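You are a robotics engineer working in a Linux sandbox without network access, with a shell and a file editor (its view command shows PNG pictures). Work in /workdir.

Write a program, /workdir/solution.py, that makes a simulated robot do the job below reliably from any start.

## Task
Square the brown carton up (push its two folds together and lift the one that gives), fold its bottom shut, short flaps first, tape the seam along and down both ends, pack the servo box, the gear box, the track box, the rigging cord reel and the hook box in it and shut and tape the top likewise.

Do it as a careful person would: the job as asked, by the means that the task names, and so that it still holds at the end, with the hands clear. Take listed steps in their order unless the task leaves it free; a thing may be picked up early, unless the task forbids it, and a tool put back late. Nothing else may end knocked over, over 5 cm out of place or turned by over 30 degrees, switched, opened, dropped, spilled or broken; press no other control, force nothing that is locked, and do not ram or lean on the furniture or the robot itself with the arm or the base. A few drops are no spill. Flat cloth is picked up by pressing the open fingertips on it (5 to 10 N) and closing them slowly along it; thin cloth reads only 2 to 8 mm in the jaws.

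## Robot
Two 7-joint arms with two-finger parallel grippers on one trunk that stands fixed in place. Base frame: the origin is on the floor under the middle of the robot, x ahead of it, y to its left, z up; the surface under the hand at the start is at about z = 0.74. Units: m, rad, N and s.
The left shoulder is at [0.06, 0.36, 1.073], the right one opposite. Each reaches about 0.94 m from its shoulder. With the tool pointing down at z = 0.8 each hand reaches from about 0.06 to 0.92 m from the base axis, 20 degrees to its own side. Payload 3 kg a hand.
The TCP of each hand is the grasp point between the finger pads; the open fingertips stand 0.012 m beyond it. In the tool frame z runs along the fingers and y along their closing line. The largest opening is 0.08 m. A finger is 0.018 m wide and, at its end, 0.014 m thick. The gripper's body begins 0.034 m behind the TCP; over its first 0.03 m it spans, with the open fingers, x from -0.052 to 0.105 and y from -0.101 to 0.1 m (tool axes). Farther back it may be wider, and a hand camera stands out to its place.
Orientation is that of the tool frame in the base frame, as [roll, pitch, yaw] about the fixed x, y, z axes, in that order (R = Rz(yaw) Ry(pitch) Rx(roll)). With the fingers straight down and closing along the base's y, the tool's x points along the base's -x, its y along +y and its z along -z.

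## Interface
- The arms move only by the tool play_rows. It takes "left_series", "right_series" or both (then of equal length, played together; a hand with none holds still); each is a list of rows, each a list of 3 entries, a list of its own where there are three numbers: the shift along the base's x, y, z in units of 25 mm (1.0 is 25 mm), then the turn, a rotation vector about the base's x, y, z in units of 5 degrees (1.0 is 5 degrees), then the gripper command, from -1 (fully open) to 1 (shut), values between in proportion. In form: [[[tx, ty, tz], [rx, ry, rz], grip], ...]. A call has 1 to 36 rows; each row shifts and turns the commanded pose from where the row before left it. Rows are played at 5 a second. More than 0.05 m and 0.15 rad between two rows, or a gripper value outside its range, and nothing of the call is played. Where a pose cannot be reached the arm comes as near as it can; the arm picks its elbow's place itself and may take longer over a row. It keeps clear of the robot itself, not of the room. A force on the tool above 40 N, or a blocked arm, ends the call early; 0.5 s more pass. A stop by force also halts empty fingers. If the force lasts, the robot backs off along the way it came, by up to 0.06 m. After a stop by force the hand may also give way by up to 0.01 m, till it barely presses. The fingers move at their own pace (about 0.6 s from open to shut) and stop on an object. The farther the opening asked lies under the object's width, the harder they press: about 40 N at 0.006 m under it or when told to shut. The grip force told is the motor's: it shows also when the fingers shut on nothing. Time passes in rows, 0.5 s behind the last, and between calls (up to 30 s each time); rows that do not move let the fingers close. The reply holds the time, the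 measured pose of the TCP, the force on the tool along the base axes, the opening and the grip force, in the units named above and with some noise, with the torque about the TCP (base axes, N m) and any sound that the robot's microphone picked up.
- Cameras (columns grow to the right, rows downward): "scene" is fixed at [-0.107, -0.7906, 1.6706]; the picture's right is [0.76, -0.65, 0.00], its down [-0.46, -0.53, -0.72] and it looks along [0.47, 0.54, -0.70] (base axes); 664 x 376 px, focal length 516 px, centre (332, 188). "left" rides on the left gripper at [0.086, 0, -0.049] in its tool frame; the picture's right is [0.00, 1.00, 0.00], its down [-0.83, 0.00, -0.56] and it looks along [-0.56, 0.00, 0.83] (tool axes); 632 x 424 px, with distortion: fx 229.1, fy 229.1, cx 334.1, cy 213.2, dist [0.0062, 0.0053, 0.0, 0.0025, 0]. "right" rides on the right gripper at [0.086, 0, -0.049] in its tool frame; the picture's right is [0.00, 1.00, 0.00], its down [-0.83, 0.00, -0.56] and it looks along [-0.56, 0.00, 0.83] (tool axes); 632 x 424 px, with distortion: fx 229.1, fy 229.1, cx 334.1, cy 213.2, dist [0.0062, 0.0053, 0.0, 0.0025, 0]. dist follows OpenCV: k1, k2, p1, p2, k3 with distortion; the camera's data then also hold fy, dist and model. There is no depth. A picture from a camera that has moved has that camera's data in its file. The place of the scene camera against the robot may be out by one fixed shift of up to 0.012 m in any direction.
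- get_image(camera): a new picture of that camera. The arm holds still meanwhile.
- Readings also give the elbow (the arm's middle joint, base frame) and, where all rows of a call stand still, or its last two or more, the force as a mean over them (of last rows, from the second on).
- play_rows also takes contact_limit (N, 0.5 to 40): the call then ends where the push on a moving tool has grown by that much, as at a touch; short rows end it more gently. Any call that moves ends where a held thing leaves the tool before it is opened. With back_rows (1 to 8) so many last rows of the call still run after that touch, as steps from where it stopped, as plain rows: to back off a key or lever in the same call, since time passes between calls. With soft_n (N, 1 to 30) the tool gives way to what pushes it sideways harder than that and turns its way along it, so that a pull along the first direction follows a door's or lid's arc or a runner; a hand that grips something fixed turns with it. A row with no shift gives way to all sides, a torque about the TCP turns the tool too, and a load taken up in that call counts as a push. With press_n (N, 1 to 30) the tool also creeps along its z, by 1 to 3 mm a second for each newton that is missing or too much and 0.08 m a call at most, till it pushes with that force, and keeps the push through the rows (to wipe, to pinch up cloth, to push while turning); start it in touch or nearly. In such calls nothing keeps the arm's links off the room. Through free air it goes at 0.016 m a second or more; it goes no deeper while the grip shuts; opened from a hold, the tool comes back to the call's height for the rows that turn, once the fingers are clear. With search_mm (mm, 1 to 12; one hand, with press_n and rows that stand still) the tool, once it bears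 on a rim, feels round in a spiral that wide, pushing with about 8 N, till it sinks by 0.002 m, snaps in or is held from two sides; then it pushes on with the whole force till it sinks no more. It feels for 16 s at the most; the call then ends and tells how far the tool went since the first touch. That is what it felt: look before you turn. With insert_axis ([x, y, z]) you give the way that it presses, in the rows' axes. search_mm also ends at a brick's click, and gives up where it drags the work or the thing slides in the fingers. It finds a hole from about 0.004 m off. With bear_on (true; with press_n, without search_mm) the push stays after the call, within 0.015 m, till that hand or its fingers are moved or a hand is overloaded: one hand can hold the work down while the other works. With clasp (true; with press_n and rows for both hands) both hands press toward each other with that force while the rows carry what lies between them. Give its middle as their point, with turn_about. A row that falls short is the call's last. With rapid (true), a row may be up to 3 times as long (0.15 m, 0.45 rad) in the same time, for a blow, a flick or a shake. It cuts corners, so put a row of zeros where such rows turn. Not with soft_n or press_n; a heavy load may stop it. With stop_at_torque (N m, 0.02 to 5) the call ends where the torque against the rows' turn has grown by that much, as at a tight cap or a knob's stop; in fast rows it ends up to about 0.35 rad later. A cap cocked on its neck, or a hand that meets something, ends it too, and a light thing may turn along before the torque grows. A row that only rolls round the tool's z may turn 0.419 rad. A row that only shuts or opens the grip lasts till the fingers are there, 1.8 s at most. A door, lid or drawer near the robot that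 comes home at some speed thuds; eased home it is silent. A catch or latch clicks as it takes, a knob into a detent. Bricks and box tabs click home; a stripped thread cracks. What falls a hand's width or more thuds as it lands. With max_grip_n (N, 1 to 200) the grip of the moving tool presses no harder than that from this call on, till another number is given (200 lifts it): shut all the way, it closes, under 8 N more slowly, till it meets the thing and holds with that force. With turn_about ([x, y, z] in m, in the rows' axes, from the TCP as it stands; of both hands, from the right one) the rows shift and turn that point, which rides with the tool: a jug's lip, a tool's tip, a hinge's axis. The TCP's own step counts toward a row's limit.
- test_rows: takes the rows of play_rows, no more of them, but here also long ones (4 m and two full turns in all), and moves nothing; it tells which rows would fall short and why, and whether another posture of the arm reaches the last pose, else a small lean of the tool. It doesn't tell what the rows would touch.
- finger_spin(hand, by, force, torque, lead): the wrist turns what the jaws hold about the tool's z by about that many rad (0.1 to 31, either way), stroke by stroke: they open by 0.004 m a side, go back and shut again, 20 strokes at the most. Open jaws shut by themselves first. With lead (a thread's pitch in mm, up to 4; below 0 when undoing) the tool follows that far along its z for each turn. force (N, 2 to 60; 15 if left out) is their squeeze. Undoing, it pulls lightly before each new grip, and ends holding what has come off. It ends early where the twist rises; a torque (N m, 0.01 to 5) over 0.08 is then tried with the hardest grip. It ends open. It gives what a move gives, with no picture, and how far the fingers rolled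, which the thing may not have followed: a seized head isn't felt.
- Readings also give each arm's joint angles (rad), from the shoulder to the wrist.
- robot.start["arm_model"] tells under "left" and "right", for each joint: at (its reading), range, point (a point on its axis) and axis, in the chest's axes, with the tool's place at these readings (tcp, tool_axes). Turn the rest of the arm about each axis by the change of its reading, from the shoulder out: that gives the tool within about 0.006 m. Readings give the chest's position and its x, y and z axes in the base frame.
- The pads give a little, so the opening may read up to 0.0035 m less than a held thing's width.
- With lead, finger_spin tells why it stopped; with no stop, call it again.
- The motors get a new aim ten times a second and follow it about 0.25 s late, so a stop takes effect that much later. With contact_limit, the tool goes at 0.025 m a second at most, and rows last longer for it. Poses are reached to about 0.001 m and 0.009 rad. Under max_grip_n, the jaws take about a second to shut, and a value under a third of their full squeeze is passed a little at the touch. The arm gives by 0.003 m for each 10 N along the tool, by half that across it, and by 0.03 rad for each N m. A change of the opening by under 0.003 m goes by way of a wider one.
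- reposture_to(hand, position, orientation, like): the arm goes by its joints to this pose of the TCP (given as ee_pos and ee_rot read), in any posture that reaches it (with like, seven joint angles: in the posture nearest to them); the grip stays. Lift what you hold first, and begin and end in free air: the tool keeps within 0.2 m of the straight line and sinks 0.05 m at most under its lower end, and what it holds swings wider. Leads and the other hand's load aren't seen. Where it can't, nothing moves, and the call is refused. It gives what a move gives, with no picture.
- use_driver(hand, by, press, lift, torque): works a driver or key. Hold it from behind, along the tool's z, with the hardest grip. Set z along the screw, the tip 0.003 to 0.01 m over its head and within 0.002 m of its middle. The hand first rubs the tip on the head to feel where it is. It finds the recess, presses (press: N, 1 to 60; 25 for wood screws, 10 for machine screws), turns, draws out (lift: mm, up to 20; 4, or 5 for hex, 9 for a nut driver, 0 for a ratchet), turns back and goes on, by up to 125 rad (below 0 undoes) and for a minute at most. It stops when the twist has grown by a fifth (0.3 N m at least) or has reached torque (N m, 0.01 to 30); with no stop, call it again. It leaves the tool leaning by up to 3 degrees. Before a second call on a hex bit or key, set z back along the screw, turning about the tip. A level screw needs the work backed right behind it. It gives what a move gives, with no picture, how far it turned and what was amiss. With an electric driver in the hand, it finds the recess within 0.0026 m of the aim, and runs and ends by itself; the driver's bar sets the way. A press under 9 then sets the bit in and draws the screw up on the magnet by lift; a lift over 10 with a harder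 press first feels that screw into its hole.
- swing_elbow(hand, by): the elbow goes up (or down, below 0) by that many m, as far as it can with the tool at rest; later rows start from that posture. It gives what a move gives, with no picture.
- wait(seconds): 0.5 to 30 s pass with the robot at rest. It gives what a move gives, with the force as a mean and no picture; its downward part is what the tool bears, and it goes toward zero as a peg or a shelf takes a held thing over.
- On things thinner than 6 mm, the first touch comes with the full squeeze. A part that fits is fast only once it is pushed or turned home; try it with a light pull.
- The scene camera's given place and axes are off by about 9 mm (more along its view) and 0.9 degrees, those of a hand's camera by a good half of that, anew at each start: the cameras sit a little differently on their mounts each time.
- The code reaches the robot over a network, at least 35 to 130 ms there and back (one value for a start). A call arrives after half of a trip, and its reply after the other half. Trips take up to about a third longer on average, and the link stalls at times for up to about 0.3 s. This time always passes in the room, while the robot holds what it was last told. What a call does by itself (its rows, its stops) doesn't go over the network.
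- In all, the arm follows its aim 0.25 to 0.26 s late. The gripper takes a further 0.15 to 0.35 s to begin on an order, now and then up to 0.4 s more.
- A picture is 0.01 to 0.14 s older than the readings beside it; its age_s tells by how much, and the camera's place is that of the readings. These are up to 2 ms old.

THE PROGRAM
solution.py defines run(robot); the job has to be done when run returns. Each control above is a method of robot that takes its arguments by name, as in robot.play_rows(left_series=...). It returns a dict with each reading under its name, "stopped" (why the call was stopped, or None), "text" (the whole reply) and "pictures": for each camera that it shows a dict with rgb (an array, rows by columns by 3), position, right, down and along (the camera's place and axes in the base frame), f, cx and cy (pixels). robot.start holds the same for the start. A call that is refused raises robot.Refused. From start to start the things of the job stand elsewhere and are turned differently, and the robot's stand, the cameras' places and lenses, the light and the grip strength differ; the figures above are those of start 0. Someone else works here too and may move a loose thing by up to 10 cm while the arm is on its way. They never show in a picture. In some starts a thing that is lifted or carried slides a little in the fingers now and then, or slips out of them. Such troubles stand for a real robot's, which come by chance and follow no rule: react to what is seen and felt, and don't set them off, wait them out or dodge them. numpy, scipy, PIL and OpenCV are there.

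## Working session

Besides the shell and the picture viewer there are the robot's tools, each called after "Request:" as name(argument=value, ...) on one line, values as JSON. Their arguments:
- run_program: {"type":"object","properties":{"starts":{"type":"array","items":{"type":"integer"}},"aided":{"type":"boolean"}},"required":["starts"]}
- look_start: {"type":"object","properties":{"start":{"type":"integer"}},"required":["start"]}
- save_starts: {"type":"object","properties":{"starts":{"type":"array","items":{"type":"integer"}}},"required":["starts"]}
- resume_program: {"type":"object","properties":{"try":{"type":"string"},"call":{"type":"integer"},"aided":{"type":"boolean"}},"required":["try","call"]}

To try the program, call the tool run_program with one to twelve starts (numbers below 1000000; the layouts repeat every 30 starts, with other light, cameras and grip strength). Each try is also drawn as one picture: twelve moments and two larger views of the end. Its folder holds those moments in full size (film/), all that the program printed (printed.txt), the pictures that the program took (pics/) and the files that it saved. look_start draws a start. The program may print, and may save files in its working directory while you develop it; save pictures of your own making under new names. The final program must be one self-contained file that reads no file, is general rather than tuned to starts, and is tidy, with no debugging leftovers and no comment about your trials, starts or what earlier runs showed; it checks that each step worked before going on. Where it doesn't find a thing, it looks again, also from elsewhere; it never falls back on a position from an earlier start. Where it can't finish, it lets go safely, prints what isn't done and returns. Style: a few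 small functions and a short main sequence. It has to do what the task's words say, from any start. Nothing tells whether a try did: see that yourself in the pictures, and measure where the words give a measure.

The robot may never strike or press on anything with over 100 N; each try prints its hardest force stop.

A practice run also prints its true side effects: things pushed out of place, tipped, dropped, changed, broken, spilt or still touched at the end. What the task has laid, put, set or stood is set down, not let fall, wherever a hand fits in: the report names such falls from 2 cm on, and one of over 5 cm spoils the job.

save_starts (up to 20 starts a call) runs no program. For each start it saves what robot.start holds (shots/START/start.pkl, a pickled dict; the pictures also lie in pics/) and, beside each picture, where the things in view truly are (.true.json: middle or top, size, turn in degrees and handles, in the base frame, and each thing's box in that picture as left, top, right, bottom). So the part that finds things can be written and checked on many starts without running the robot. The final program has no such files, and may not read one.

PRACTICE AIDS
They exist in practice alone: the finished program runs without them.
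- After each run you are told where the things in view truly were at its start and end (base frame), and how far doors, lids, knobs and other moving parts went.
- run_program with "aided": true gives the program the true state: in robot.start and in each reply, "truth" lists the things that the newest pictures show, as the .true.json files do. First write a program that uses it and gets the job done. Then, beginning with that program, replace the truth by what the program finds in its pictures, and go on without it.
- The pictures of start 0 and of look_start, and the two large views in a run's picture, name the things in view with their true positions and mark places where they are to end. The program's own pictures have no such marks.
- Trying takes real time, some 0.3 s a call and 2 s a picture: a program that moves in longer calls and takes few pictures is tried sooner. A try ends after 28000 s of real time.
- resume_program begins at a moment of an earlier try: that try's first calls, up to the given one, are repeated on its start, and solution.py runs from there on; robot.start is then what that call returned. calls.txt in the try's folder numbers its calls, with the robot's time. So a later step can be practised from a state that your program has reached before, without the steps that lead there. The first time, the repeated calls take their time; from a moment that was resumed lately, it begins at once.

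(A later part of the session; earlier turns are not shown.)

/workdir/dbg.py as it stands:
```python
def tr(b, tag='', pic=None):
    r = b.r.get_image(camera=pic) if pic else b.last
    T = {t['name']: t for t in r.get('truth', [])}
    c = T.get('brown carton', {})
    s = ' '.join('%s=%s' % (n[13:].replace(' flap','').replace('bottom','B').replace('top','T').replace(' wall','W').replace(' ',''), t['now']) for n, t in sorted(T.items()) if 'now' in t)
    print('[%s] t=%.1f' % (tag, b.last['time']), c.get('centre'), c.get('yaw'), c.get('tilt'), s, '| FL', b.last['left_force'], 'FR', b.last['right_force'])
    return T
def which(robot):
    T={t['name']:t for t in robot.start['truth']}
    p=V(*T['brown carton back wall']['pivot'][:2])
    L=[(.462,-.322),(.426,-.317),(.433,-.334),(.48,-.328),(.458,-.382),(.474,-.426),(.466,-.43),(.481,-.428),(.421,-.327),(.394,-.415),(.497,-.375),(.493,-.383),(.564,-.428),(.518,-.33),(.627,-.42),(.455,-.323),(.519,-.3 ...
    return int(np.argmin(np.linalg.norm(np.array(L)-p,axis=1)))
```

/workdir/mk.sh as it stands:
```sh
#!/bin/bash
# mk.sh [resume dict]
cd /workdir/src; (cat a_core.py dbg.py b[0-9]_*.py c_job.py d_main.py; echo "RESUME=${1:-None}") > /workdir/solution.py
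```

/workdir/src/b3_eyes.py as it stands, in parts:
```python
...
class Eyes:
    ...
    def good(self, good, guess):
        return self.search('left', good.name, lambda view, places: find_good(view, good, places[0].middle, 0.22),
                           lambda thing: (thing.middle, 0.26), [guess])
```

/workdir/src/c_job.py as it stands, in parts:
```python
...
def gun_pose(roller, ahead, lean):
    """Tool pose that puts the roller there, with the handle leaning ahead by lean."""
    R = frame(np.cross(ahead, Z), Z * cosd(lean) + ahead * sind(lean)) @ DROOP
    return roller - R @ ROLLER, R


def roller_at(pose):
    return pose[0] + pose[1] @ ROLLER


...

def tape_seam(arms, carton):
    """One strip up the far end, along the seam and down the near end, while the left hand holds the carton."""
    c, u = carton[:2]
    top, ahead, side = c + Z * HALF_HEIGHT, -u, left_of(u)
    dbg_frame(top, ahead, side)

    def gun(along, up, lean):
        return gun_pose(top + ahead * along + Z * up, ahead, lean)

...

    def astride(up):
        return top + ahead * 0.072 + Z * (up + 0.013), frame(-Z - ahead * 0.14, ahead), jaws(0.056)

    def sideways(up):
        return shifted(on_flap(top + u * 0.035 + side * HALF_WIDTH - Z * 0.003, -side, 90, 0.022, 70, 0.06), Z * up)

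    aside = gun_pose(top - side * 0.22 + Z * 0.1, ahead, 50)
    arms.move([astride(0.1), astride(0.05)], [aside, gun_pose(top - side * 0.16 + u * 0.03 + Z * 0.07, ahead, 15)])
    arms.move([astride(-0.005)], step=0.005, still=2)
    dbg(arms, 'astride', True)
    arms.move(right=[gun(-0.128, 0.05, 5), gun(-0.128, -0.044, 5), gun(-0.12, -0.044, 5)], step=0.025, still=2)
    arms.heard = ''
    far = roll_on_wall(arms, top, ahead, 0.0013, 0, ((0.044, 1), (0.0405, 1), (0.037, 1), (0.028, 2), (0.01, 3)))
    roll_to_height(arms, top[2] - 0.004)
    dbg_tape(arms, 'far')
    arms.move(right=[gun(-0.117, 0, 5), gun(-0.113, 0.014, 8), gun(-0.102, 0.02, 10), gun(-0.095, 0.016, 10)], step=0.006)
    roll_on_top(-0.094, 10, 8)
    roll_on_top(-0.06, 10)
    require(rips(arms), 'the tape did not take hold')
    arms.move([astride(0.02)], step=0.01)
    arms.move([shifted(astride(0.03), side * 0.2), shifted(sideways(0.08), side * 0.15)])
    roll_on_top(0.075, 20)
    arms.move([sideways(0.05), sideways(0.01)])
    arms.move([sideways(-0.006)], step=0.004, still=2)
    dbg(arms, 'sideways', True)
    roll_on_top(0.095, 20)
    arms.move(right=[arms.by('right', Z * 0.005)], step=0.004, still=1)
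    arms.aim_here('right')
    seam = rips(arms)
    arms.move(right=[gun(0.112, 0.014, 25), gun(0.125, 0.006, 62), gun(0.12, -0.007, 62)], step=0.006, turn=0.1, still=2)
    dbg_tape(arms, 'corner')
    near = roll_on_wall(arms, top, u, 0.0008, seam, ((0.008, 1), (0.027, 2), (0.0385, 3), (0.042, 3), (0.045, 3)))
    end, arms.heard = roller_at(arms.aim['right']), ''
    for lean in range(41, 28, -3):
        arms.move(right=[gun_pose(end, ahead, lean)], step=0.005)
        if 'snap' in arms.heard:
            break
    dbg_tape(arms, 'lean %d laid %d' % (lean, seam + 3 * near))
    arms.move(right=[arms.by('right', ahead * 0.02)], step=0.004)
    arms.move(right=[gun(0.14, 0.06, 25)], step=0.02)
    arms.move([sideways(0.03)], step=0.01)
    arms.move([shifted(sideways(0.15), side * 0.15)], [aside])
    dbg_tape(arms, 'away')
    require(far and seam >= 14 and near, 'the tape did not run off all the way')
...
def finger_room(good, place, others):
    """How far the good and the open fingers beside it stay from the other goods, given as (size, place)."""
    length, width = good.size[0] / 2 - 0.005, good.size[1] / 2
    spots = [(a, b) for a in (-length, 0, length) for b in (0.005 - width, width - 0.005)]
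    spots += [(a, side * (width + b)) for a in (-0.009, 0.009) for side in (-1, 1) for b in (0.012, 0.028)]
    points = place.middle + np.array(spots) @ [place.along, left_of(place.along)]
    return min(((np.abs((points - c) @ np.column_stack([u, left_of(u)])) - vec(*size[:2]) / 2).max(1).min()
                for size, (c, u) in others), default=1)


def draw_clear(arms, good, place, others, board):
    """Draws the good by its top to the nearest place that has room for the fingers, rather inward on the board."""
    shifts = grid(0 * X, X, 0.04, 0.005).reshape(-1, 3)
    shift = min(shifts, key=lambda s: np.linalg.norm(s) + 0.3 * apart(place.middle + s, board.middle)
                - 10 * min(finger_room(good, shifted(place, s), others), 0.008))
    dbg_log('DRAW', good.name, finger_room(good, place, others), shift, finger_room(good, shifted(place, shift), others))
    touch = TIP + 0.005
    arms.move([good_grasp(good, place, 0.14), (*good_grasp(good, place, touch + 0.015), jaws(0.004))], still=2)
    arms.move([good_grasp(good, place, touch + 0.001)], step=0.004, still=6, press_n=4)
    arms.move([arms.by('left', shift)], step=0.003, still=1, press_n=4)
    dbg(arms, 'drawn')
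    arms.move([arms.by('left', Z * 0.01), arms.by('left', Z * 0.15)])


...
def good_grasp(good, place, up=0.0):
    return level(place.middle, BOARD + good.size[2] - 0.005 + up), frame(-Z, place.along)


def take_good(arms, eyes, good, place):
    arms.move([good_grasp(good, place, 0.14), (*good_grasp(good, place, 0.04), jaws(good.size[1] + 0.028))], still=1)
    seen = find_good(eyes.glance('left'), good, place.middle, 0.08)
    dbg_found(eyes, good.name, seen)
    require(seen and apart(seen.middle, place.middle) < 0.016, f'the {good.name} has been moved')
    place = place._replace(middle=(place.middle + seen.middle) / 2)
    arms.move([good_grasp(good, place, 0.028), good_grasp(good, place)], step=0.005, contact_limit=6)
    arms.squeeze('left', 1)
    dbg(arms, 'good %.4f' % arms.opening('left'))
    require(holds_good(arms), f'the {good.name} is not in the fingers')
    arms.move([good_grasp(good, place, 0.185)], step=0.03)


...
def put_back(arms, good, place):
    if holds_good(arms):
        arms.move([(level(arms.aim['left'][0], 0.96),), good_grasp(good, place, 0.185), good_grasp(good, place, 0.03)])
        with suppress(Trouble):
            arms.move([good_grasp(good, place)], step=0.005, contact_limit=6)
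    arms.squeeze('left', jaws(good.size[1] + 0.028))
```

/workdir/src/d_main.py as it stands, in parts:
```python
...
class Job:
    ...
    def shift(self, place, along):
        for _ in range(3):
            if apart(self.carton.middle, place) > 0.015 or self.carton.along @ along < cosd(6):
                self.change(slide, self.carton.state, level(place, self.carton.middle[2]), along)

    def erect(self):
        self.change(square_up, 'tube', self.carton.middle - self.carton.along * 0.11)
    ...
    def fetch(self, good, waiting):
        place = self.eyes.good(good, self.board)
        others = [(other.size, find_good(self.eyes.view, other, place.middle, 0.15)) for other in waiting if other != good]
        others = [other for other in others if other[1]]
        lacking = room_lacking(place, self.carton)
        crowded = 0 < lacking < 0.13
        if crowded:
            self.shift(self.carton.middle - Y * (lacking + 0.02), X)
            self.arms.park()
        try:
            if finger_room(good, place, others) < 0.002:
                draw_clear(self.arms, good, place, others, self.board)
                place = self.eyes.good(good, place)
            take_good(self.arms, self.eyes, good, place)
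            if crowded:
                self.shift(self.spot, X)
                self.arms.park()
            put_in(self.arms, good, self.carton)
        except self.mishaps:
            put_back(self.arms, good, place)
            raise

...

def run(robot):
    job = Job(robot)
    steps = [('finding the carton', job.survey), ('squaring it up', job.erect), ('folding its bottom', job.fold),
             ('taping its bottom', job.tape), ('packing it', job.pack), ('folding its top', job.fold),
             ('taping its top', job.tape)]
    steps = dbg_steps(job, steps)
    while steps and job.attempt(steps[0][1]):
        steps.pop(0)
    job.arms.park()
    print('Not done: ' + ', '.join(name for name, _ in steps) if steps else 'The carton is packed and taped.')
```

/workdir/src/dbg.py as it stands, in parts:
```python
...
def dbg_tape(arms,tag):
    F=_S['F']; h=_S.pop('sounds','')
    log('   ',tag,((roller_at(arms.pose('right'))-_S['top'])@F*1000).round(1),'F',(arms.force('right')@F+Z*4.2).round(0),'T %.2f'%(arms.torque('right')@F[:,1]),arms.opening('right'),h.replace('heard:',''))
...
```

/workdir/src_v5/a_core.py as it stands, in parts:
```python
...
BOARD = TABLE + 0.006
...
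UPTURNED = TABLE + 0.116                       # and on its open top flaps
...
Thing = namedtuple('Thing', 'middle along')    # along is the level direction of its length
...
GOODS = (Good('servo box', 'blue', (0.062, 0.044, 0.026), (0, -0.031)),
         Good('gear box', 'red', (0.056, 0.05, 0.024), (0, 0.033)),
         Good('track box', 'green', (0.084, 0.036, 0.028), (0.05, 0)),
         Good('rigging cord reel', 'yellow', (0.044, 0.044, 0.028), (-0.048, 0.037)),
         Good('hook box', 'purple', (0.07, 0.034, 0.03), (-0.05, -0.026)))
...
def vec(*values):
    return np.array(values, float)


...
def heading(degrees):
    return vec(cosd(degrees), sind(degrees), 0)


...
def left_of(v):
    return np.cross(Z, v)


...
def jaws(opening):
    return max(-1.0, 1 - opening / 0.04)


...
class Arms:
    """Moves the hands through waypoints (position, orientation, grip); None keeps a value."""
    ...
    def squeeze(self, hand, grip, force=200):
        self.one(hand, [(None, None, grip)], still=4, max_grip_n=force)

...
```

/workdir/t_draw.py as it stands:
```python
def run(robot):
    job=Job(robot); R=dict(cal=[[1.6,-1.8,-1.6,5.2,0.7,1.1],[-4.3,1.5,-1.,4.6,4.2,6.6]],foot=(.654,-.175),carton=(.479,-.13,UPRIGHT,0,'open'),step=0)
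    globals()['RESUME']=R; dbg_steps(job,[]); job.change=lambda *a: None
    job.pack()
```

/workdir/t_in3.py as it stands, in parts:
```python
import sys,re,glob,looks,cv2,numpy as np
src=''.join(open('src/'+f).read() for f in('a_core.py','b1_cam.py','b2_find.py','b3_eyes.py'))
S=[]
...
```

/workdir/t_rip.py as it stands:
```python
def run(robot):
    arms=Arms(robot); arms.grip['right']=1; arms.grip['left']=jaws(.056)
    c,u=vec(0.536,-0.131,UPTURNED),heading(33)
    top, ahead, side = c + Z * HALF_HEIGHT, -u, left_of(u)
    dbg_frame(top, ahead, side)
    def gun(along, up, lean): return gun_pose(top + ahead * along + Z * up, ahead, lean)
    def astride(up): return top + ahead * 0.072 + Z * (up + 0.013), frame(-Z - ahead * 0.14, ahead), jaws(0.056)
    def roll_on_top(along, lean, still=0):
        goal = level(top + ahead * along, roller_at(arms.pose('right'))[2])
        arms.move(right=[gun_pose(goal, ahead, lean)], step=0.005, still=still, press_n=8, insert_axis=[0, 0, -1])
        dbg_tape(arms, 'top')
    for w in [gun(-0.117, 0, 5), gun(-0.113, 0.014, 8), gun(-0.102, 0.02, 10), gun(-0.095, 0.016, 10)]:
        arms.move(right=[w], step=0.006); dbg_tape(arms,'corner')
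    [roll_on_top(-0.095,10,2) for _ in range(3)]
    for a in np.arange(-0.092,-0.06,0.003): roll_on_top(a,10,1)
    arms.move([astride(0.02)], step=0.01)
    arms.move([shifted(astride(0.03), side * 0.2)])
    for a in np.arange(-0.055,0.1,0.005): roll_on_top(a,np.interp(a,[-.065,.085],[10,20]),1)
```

Request:
resume_program(try="057_start60", call=278, aided=true)

```text
start 60: the program crashed; ended at 653 s after 24 calls; force stops 0; side effects: none; picture: runs/061_start60/film.png
truly, at the start (base frame, m): brown carton middle [0.423, -0.085, 0.742], turned -81.0 degrees; servo box middle [0.422, 0.191, 0.759], turned -87.0 degrees; brown carton inside top [0.384, -0.091, 0.813], turned -81.0 degrees; gear box middle [0.421, 0.091, 0.758], turned -96.0 degrees; track box middle [0.332, 0.184, 0.76], turned -94.0 degrees; rigging cord reel middle [0.33, 0.082, 0.76], turned 89.0 degrees; hook box middle [0.508, 0.125, 0.761], turned -85.0 degrees; yellow duster middle [0.585, 0.359, 0.756]; blue bench towel middle [0.445, 0.39, 0.756]; leaflet middle [0.75, -0.175, 0.873], turned -90.0 degrees; brown carton back top flap middle [0.526, -0.21, 0.751], turned to 0.0 degrees (shut 90.0, open 0.0); brown carton right top flap middle [0.527, -0.24, 0.744], turned to -0.0 degrees (shut 90.0, open 0.0); brown carton back wall middle [0.446, -0.223, 0.751], turned to 178.0 degrees (shut 90.0, open 0.0); brown carton right wall middle [0.451, -0.253, 0.744], turned to 2.0 degrees (shut 90.0, open 0.0); goods board middle [0.416, 0.141, 0.743], turned -91.0 degrees; brown carton front top flap middle [0.504, -0.072, 0.742], turned to 0.0 degrees (shut 90.0, open 0.0)
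truly, at the end (base frame, m): brown carton middle [0.48, -0.059, 0.789], turned 0.0 degrees; gear box middle [0.454, 0.115, 0.758], turned -95.0 degrees; track box middle [0.332, 0.184, 0.76], turned -94.0 degrees; rigging cord reel middle [0.33, 0.082, 0.76], turned 89.0 degrees; hook box middle [0.508, 0.125, 0.761], turned -85.0 degrees; goods board middle [0.416, 0.141, 0.743], turned -91.0 degrees; brown carton front top flap middle [0.48, -0.06, 0.87], turned to 0.2 degrees (shut 90.0, open 0.0); brown carton left top flap middle [0.378, -0.131, 0.865], turned to -0.0 degrees (shut 90.0, open 0.0); blue bench towel middle [0.445, 0.39, 0.756]; yellow duster middle [0.585, 0.359, 0.756]; brown carton right top flap middle [0.582, -0.133, 0.865], turned to 0.0 degrees (shut 90.0, open 0.0); brown carton left wall middle [0.378, -0.13, 0.788], turned to 89.9 degrees (shut 90.0, open 0.0); brown carton right wall middle [0.582, -0.132, 0.788], turned to 89.9 degrees (shut 90.0, open 0.0); brown carton left bottom flap middle [0.414, -0.13, 0.746], turned to 89.9 degrees (shut 90.0, open 0.0); brown carton back top flap middle [0.479, -0.203, 0.869], turned to 0.9 degrees (shut 90.0, open 0.0); red tape gun middle [0.467, -0.462, 0.775], turned 0.0 degrees
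truly, parts that move: brown carton back top flap turns from 90 (shut) to 0 (open) degrees: 0 at the start, -0.3 to 2.1 on the way, 0.9 at the end; brown carton right top flap turns from 90 (shut) to 0 (open) degrees: -0 at the start, -0 to -0 on the way, 0 at the end; brown carton back wall turns from 90 (shut) to 0 (open) degrees: 178 at the start, 45 to 178 on the way, 90.1 at the end; brown carton right wall turns from 90 (shut) to 0 (open) degrees: 2 at the start, 2 to 135 on the way, 89.9 at the end; brown carton front top flap turns from 90 (shut) to 0 (open) degrees: 0 at the start, -0.2 to 1.4 on the way, 0.2 at the end; brown carton left top flap turns from 90 (shut) to 0 (open) degrees: 0 at the start, 0 to 0 on the way, -0 at the end; brown carton left wall turns from 90 (shut) to 0 (open) degrees: 2 at the start, 2 to 135 on the way, 89.9 at the end; brown carton left bottom flap turns from 90 (shut) to 0 (open) degrees: 0 at the start, 0 to 134.2 on the way, 89.9 at the end
Traceback (most recent call last):
  File "solution.py", line 1153, in run
    job.pack()
    ~~~~~~~~^^
  File "solution.py", line 1131, in pack
    released, before = self.attempt(self.fetch, good, waiting), self.carton
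                       ~~~~~~~~~~~~^^^^^^^^^^^^^^^^^^^^^^^^^^^
  File "solution.py", line 1028, in attempt
    act(*arguments)
    ~~~^^^^^^^^^^^^
  File "solution.py", line 1111, in fetch
    draw_clear(self.arms, good, place, others, self.board)
    ~~~~~~~~~~^^^^^^^^^^^^^^^^^^^^^^^^^^^^^^^^^^^^^^^^^^^^
  File "solution.py", line 964, in draw_clear
    shift = min(shifts, key=lambda s: np.linalg.norm(s) + 0.3 * apart(place.middle + s, board.middle)
  File "solution.py", line 965, in <lambda>
    - 10 * min(finger_room(good, shifted(place, s), others), 0.008))
               ~~~~~~~~~~~^^^^^^^^^^^^^^^^^^^^^^^^^^^^^^^^^
  File "solution.py", line 956, in finger_room
    points = place.middle + np.array(spots) @ [place.along, left_of(place.along)]
             ^^^^^^^^^^^^
AttributeError: 'tuple' object has no attribute 'middle'
```

```bash
cd /workdir; cut -c1-170 runs/060_start60/log.txt | head -60
```

```text
cut: runs/060_start60/log.txt: No such file or directory
```

```bash
cd /workdir && ls runs | tail -4 && python3 - <<'E'
p='src/c_job.py'; s=open(p).read()
s=s.replace("points = place.middle + np.array(spots) @ [place.along, left_of(place.along)]","points = place[0] + np.array(spots) @ [place[1], left_of(place[1])]")
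open(p,'w').write(s)
src=''.join(open('src/'+f).read() for f in('a_core.py','c_job.py'))
dbg_log=print; dbg=lambda *a:0
exec(src)
class A:
    def move(s,*a,**k): print([np.round(w[0],3) for w in a[0]],k)
    def by(s,h,d): return (d,)
others=[(GOODS[4].size,Thing(vec(.508,.125,0),heading(95))),(GOODS[0].size,Thing(vec(.422,.191,0),heading(93))),(GOODS[3].size,Thing(vec(.33,.082,0),Y))]
draw_clear(A(),GOODS[1],Thing(vec(.454,.115,BOARD),heading(85)),others,Thing(vec(.444,.14,0),Y))
print(finger_room(GOODS[1],Thing(vec(.421,.091,BOARD),heading(85)),others),finger_room(GOODS[1],Thing(vec(.421,.091,BOARD),heading(85)),[]))
E
./mt.sh t_draw.py
```

```text
057_start86
058_start77
059_start77
061_start60Traceback (most recent call last):
  File "<stdin>", line 11, in <module>
  File "<string>", line 580, in draw_clear
NameError: name 'grid' is not defined
```

Request:
resume_program(try="057_start60", call=278, aided=true)

```text
start 60: the program ran to its end; ended at 845 s after 127 calls; force stops 0; side effects: none; picture: runs/062_start60/film.png
truly, at the start (base frame, m): brown carton middle [0.423, -0.085, 0.742], turned -81.0 degrees; servo box middle [0.422, 0.191, 0.759], turned -87.0 degrees; brown carton inside top [0.384, -0.091, 0.813], turned -81.0 degrees; gear box middle [0.421, 0.091, 0.758], turned -96.0 degrees; track box middle [0.332, 0.184, 0.76], turned -94.0 degrees; rigging cord reel middle [0.33, 0.082, 0.76], turned 89.0 degrees; hook box middle [0.508, 0.125, 0.761], turned -85.0 degrees; yellow duster middle [0.585, 0.359, 0.756]; blue bench towel middle [0.445, 0.39, 0.756]; leaflet middle [0.75, -0.175, 0.873], turned -90.0 degrees; brown carton back top flap middle [0.526, -0.21, 0.751], turned to 0.0 degrees (shut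 90.0, open 0.0); brown carton right top flap middle [0.527, -0.24, 0.744], turned to -0.0 degrees (shut 90.0, open 0.0); brown carton back wall middle [0.446, -0.223, 0.751], turned to 178.0 degrees (shut 90.0, open 0.0); brown carton right wall middle [0.451, -0.253, 0.744], turned to 2.0 degrees (shut 90.0, open 0.0); goods board middle [0.416, 0.141, 0.743], turned -91.0 degrees; brown carton front top flap middle [0.504, -0.072, 0.742], turned to 0.0 degrees (shut 90.0, open 0.0)
truly, at the end (base frame, m): brown carton middle [0.48, -0.058, 0.787], turned 0.0 degrees; servo box middle [0.481, -0.158, 0.757], turned -89.0 degrees; brown carton inside top [0.479, -0.13, 0.748], turned 0.0 degrees; gear box middle [0.477, -0.094, 0.756], turned -89.0 degrees; track box middle [0.529, -0.132, 0.762], turned -91.0 degrees; rigging cord reel middle [0.429, -0.092, 0.762], turned 88.0 degrees; hook box middle [0.427, -0.157, 0.763], turned -90.0 degrees; brown carton front top flap middle [0.48, -0.057, 0.869], turned to 0.2 degrees (shut 90.0, open 0.0); brown carton back top flap middle [0.479, -0.2, 0.87], turned to 0.9 degrees (shut 90.0, open 0.0); brown carton right top flap middle [0.581, -0.129, 0.865], turned to 0.0 degrees (shut 90.0, open 0.0); brown carton left top flap middle [0.377, -0.128, 0.865], turned to -1.3 degrees (shut 90.0, open 0.0); brown carton back wall middle [0.479, -0.201, 0.789], turned to 90.1 degrees (shut 90.0, open 0.0); brown carton right wall middle [0.581, -0.13, 0.788], turned to 89.9 degrees (shut 90.0, open 0.0); brown carton left wall middle [0.378, -0.129, 0.788], turned to 89.9 degrees (shut 90.0, open 0.0); brown carton front bottom flap middle [0.48, -0.094, 0.742], turned to 90.2 degrees (shut 90.0, open 0.0); brown carton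 right bottom flap middle [0.546, -0.13, 0.746], turned to 89.9 degrees (shut 90.0, open 0.0)
truly, parts that move: brown carton back top flap turns from 90 (shut) to 0 (open) degrees: 0 at the start, 0 to 0.9 on the way, 0.9 at the end; brown carton right top flap turns from 90 (shut) to 0 (open) degrees: -0 at the start, -0 to -0 on the way, 0 at the end; brown carton back wall turns from 90 (shut) to 0 (open) degrees: 178 at the start, 90.1 to 178 on the way, 90.1 at the end; brown carton right wall turns from 90 (shut) to 0 (open) degrees: 2 at the start, 2 to 89.9 on the way, 89.9 at the end; brown carton front top flap turns from 90 (shut) to 0 (open) degrees: 0 at the start, 0 to 0.2 on the way, 0.2 at the end; brown carton left top flap turns from 90 (shut) to 0 (open) degrees: -0 at the start, -1.3 to -0 on the way, -1.3 at the end; brown carton left wall turns from 90 (shut) to 0 (open) degrees: 89.9 at the start, 89.9 to 89.9 on the way, 89.9 at the end; brown carton right bottom flap turns from 90 (shut) to 0 (open) degrees: 89.9 at the start, 89.9 to 89.9 on the way, 89.9 at the end
Mishap: stopped in row 6 (left hand): the force on the tool changed by as much as was asked; the commanded pose now lies on the row's line, as far along as the tool got
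Mishap: stopped in row 9 (left hand): the force on the tool changed by as much as was asked; the commanded pose now lies on the row's line, as far along as the tool got
```

```bash
cd /workdir; d=$(ls -d runs/* | tail -1); cut -c1-170 $d/log.txt | head -60
```

```text
  posture t=616 [ 0.   -0.08  0.29] [ 0.08 -0.12 -0.24]
  posture t=616 [ 0.   -0.08  0.29] [ 0.08 -0.12 -0.24]
LOOK1 t=619 r open 0.480 -0.129 -1 err -0.3 2.3 0.3 | open 1.92 
LOOK2 t=625 l servo box 0.415 0.189 92 err -0.4 0.4 0.1 |  
LOOK3 t=626 l servo box 0.415 0.189 90 err -0.4 -0.1 -2.0 |  
LOOK4 t=630 l servo box 0.415 0.189 91 err -0.2 0.2 -0.9 |  
[good 0.0435] t=634 [0.48, -0.059, 0.787] -1.0 89  L [ 0.  0. -0.] R [-0. -0. -0.]
  TXT t=645 ['heard: thud']
LOOK5 t=649 l open 0.479 -0.132 -0 err -0.6 -1.0 -0.5 | open 1.89 
INSIDE servo box True [ 0.0015 -0.028  -0.0415]
LOOK6 t=653 l gear box 0.455 0.115 84 err 0.2 -0.8 -0.9 |  
DRAW gear box -0.013473864803678449 [-0.025  0.005  0.   ] 0.010950287694151246
[drawn] t=663 [0.48, -0.059, 0.789] 0.0 91  L [ 3. -0.  4.] R [-1. -1. -0.]
LOOK7 t=668 l gear box 0.442 0.117 85 err -0.3 -0.1 0.6 |  
LOOK8 t=672 l gear box 0.442 0.117 84 err -0.2 0.3 -0.3 |  
  TXT t=674 ["stopped in row 6 (left hand): the force on the tool changed by as much as was asked; the commanded pose now lies on the row's line, as far along as the tool
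[MISHAP stopped in row 6 (left hand): the force on the tool changed by as much as was asked; the commanded pose now lies on the row's line, as far along as the tool got] 
  posture t=681 [ 0.14 -0.07  0.16] [ 0.05 -0.13 -0.22]
  posture t=682 [ 0.14 -0.07  0.16] [ 0.05 -0.13 -0.22]
LOOK9 t=685 l open 0.479 -0.132 -0 err -0.6 -1.3 -0.5 | open 1.89 
INSIDE gear box False None
LOOK10 t=689 l gear box 0.442 0.117 85 err 0.1 -0.4 0.8 |  
DRAW gear box -0.000312947800895632 [-0.01   0.005  0.   ] 0.009274113568498235
[drawn] t=697 [0.48, -0.059, 0.789] 0.0 91  L [ 2. -2.  4.] R [-1. -1. -0.]
LOOK11 t=702 l gear box 0.436 0.119 85 err -0.9 0.5 -0.2 |  
LOOK12 t=706 l gear box 0.435 0.119 85 err -0.7 1.5 -0.2 |  
  TXT t=709 ["stopped in row 9 (left hand): the force on the tool changed by as much as was asked; the commanded pose now lies on the row's line, as far along as the tool
[MISHAP stopped in row 9 (left hand): the force on the tool changed by as much as was asked; the commanded pose now lies on the row's line, as far along as the tool got] 
  posture t=717 [ 0.07 -0.08  0.22] [ 0.05 -0.12 -0.22]
  posture t=718 [ 0.07 -0.08  0.23] [ 0.05 -0.12 -0.22]
LOOK13 t=720 l open 0.479 -0.132 -1 err -1.2 -1.0 -0.7 | open 1.88 
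INSIDE gear box False None
LOOK14 t=725 l track box 0.331 0.184 86 err 0.3 0.5 0.2 |  
LOOK15 t=727 l track box 0.333 0.184 86 err 0.5 -1.2 0.3 |  
LOOK16 t=730 l track box 0.331 0.184 87 err -0.5 1.1 0.8 |  
[good 0.0355] t=735 [0.48, -0.059, 0.789] 0.0 91  L [-0.  0. -0.] R [-0. -0.  0.]
  TXT t=746 ['heard: thud']
LOOK17 t=750 l open 0.479 -0.132 -1 err -0.8 -1.0 -0.7 | open 1.88 
INSIDE track box True [ 0.053  -0.0015 -0.0415]
LOOK18 t=754 l rigging cord reel 0.330 0.082 90 err 0.3 -0.2 0.0 | disc 0.89 
LOOK19 t=756 l rigging cord reel 0.330 0.082 90 err -0.3 0.3 0.0 | disc 0.88 
LOOK20 t=760 l rigging cord reel 0.330 0.083 90 err 0.5 0.0 0.0 | disc 0.84 
[good 0.0431] t=764 [0.48, -0.059, 0.789] 0.0 91  L [-0.  0.  0.] R [-0.  0.  0.]
  TXT t=774 ['heard: thud']
LOOK21 t=778 l open 0.478 -0.131 -0 err -2.1 -1.4 0.5 | open 1.87 
INSIDE rigging cord reel True [-0.0475  0.0384 -0.0135]
LOOK22 t=782 l hook box 0.512 0.124 95 err -1.0 -4.2 0.3 |  
LOOK23 t=784 l hook box 0.509 0.124 95 err -0.8 -1.3 0.2 |  
DRAW hook box 0.0008406535328842751 [0.01 0.   0.  ] 0.010811198417818073
[drawn] t=792 [0.48, -0.059, 0.789] -1.0 91 89.9 L [-2. -1.  4.] R [-0.  0.  1.]
LOOK24 t=796 l hook box 0.514 0.124 95 err -0.2 -0.8 0.2 |  
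LOOK25 t=800 l hook box 0.512 0.124 95 err -0.2 0.9 -0.2 |  
[good 0.0334] t=804 [0.48, -0.059, 0.789] -1.0 91 89.9 L [ 0. -0.  0.] R [ 0.  0. -0.]
  TXT t=814 ['heard: thud']
LOOK26 t=819 l open 0.478 -0.131 -1 err -2.1 -1.4 0.3 | open 1.88 
INSIDE hook box True [-0.051  -0.028  -0.0415]
LOOK27 t=823 l gear box 0.437 0.120 85 err -0.4 0.3 -0.2 |  
LOOK28 t=827 l gear box 0.436 0.119 84 err -0.7 0.6 -0.7 |  
[good 0.0495] t=831 [0.48, -0.059, 0.789] -1.0 91  L [-0.  0.  0.] R [-0.  0.  0.]
LOOK29 t=845 l open 0.478 -0.129 -0 err -1.4 1.3 -0.5 | open 1.88 
```

```bash
cd /workdir && cat > ed.py <<'E'
def edit(p,*pairs):
    s=open(p).read()
    for a,b in pairs:
        assert s.count(a)==1,(p,a,s.count(a)); s=s.replace(a,b)
    open(p,'w').write(s)
def between(p,a,b):
    s=open(p).read(); i=s.index(a); return s[i:s.index(b,i)]
E
python3 - <<'E'
from ed import *
c='src/c_job.py'
edit(c,("for b in (0.012, 0.028)]","for b in (0.012, 0.032)]"),
 ("arms.by('left', shift)]","arms.by('left', shift * 1.5)]"),
 ("(*good_grasp(good, place, 0.04), jaws(good.size[1] + 0.028))","(*good_grasp(good, place, 0.04), jaws(good.size[1] + 0.021))"),
 ("arms.squeeze('left', jaws(good.size[1] + 0.028))","arms.squeeze('left', jaws(good.size[1] + 0.021))"),
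 ("    end, arms.heard = roller_at(arms.aim['right']), ''\n","    end, arms.heard = roller_at(arms.aim['right']) + ahead * 0.002, ''\n    arms.move(right=[gun_pose(end, ahead, 62)])\n    dbg_tape(arms, 'eased')\n"))
edit('src/d_main.py',("""            if finger_room(good, place, others) < 0.002:
                draw_clear(self.arms, good, place, others, self.board)
                place = self.eyes.good(good, place)
""","""            for _ in range(3):
                if finger_room(good, place, others) < 0.002:
                    draw_clear(self.arms, good, place, others, self.board)
                    place = self.eyes.good(good, place)
"""))
t=between(c,"def tape_seam","# -----")
i=t.index("    arms.move([astride(0.1)"); j=t.index("    arms.move(right=[gun(-0.117")
t=t[:i]+"    arms.heard='rip rip rip'; far=True\n"+t[j:]
t=t.replace("        if 'snap' in arms.heard:","        dbg_tape(arms,'l%d'%lean)\n        if 'snap' in arms.heard:")
open('t_rip.py','w').write(t+'''
def run(robot):
    arms=Arms(robot); arms.grip['right']=1; arms.grip['left']=jaws(.056)
    tape_seam(arms,(vec(0.536,-0.131,UPTURNED),heading(33)))
''')
E
./mt.sh t_rip.py
```

```text
(no output)
```

Request:
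resume_program(try="057_start77", call=133)

```text
start 77: the program ran to its end; ended at 361 s after 23 calls; force stops 0; side effects: parcel gun is still touched; picture: runs/063_start77/film.png
truly, at the start (base frame, m): brown carton middle [0.555, -0.091, 0.742], turned -93.0 degrees; servo box middle [0.544, 0.184, 0.759], turned -85.0 degrees; brown carton inside top [0.515, -0.089, 0.813], turned -93.0 degrees; gear box middle [0.546, 0.084, 0.758], turned -94.0 degrees; track box middle [0.455, 0.175, 0.76], turned -92.0 degrees; rigging cord reel middle [0.456, 0.073, 0.76], turned 91.0 degrees; hook box middle [0.633, 0.121, 0.761], turned -83.0 degrees; yellow duster middle [0.685, 0.358, 0.756]; brown carton back bottom flap middle [0.467, -0.227, 0.751], turned to 0.0 degrees (shut 90.0, open 0.0); brown carton front bottom flap middle [0.474, -0.087, 0.742], turned to 0.0 degrees (shut 90.0, open 0.0); brown carton left bottom flap middle [0.479, -0.058, 0.748], turned to 0.0 degrees (shut 90.0, open 0.0); brown carton back wall middle [0.548, -0.231, 0.751], turned to 178.0 degrees (shut 90.0, open 0.0); goods board middle [0.54, 0.134, 0.743], turned -89.0 degrees; brown carton left wall middle [0.556, -0.061, 0.748], turned to 2.0 degrees (shut 90.0, open 0.0); blue bench towel middle [0.545, 0.39, 0.756]; brown carton back top flap middle [0.63, -0.235, 0.751], turned to 0.0 degrees (shut 90.0, open 0.0)
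truly, at the end (base frame, m): brown carton middle [0.497, -0.071, 0.856], turned -147.0 degrees; servo box middle [0.544, 0.184, 0.759], turned -85.0 degrees; brown carton inside top [0.536, -0.131, 0.896], turned -147.0 degrees; track box middle [0.455, 0.175, 0.76], turned -92.0 degrees; rigging cord reel middle [0.456, 0.073, 0.76], turned 91.0 degrees; red tape gun middle [0.593, -0.358, 1.131], turned 29.0 degrees; brown carton front bottom flap middle [0.517, -0.101, 0.902], turned to 90.3 degrees (shut 90.0, open 0.0); brown carton left bottom flap middle [0.591, -0.095, 0.898], turned to 90.0 degrees (shut 90.0, open 0.0); brown carton right bottom flap middle [0.481, -0.168, 0.898], turned to 90.0 degrees (shut 90.0, open 0.0); brown carton back bottom flap middle [0.556, -0.162, 0.902], turned to 89.7 degrees (shut 90.0, open 0.0); brown carton left wall middle [0.621, -0.075, 0.856], turned to 89.7 degrees (shut 90.0, open 0.0); brown carton right wall middle [0.451, -0.188, 0.856], turned to 89.7 degrees (shut 90.0, open 0.0); goods board middle [0.54, 0.134, 0.743], turned -89.0 degrees; brown carton back wall middle [0.576, -0.191, 0.856], turned to 90.3 degrees (shut 90.0, open 0.0); brown carton right top flap middle [0.451, -0.187, 0.779], turned to -0.0 degrees (shut 90.0, open 0.0); brown carton back top flap middle [0.575, -0.191, 0.775], turned to 1.2 degrees (shut 90.0, open 0.0)
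truly, parts that move: brown carton back bottom flap turns from 90 (shut) to 0 (open) degrees: 0 at the start, 0 to 89.9 on the way, 89.7 at the end; brown carton front bottom flap turns from 90 (shut) to 0 (open) degrees: 0 at the start, 0 to 90.3 on the way, 90.3 at the end; brown carton left bottom flap turns from 90 (shut) to 0 (open) degrees: 0 at the start, 0 to 90 on the way, 90 at the end; brown carton back wall turns from 90 (shut) to 0 (open) degrees: 178 at the start, 90.3 to 178 on the way, 90.3 at the end; brown carton left wall turns from 90 (shut) to 0 (open) degrees: 2 at the start, 2 to 89.7 on the way, 89.7 at the end; brown carton back top flap turns from 90 (shut) to 0 (open) degrees: 0 at the start, 0 to 2.5 on the way, 1.2 at the end; brown carton right bottom flap turns from 90 (shut) to 0 (open) degrees: 89.7 at the start, 89.7 to 90 on the way, 90 at the end; brown carton right wall turns from 90 (shut) to 0 (open) degrees: 89.6 at the start, 89.6 to 89.7 on the way, 89.7 at the end
```

```bash
cd /workdir; d=$(ls -d runs/* | tail -1); cut -c1-170 $d/log.txt | head -60
```

```text
    top [-90.2   0.1  12. ] F [-0. -0.  8.] T 0.14 0.0218  rip
    top [-61.7  -0.5  12.1] F [-0.  1.  8.] T -0.03 0.0218  rip, rip
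    top [75.7 -1.6 12.1] F [-1.  1.  7.] T -0.23 0.0218  rip, rip, rip, rip rip, rip, rip, rip
[sideways] t=333     L [-0.  2. 18.] R [ 1. -0.  3.]
    top [94.2  0.  12.2] F [-0. -0. 11.] T -0.28 0.0218  rip
    corner [120.    1.3  -7.2] F [-0.  0. -0.] T 0.27 0.0218 
    rise [120.1   1.7  -7.7] F [0. 1. 0.] T 0.23 0.0218 
    bear 0.0 [115.5   1.2  -7. ] F [-0. -0. -0.] T 0.27 0.0218 
    bear 5.5 [114.4   0.7  -9.9] F [6. 0. 0.] T 0.90 0.0218  rip
    rise [114.3   0.7 -26.8] F [5. 1. 0.] T 0.91 0.0218  rip
    rise [114.2   0.9 -39.3] F [ 6. -1.  1.] T 0.88 0.0218  rip
    eased [114.1   0.6 -36.8] F [ 2.  0. -0.] T 0.49 0.0218 
  TXT t=354 ['heard: snap']
    l41 [114.6  -0.1 -36.5] F [ 2.  0. -0.] T 0.48 0.0218  snap
    lean 41 laid 18 [114.6  -0.1 -36.5] F [ 2.  0. -0.] T 0.48 0.0218 
    away [  -1.5 -219.9   98.9] F [-1. -0. -0.] T 0.23 0.0218 
```

```bash
cd /workdir && ./mk.sh && python3 -c "import ast;ast.parse(open('solution.py').read())" && tail -3 solution.py
```

```text
    job.arms.park()
    print('Not done: ' + ', '.join(name for name, _ in steps) if steps else 'The carton is packed and taped.')
RESUME=None
```

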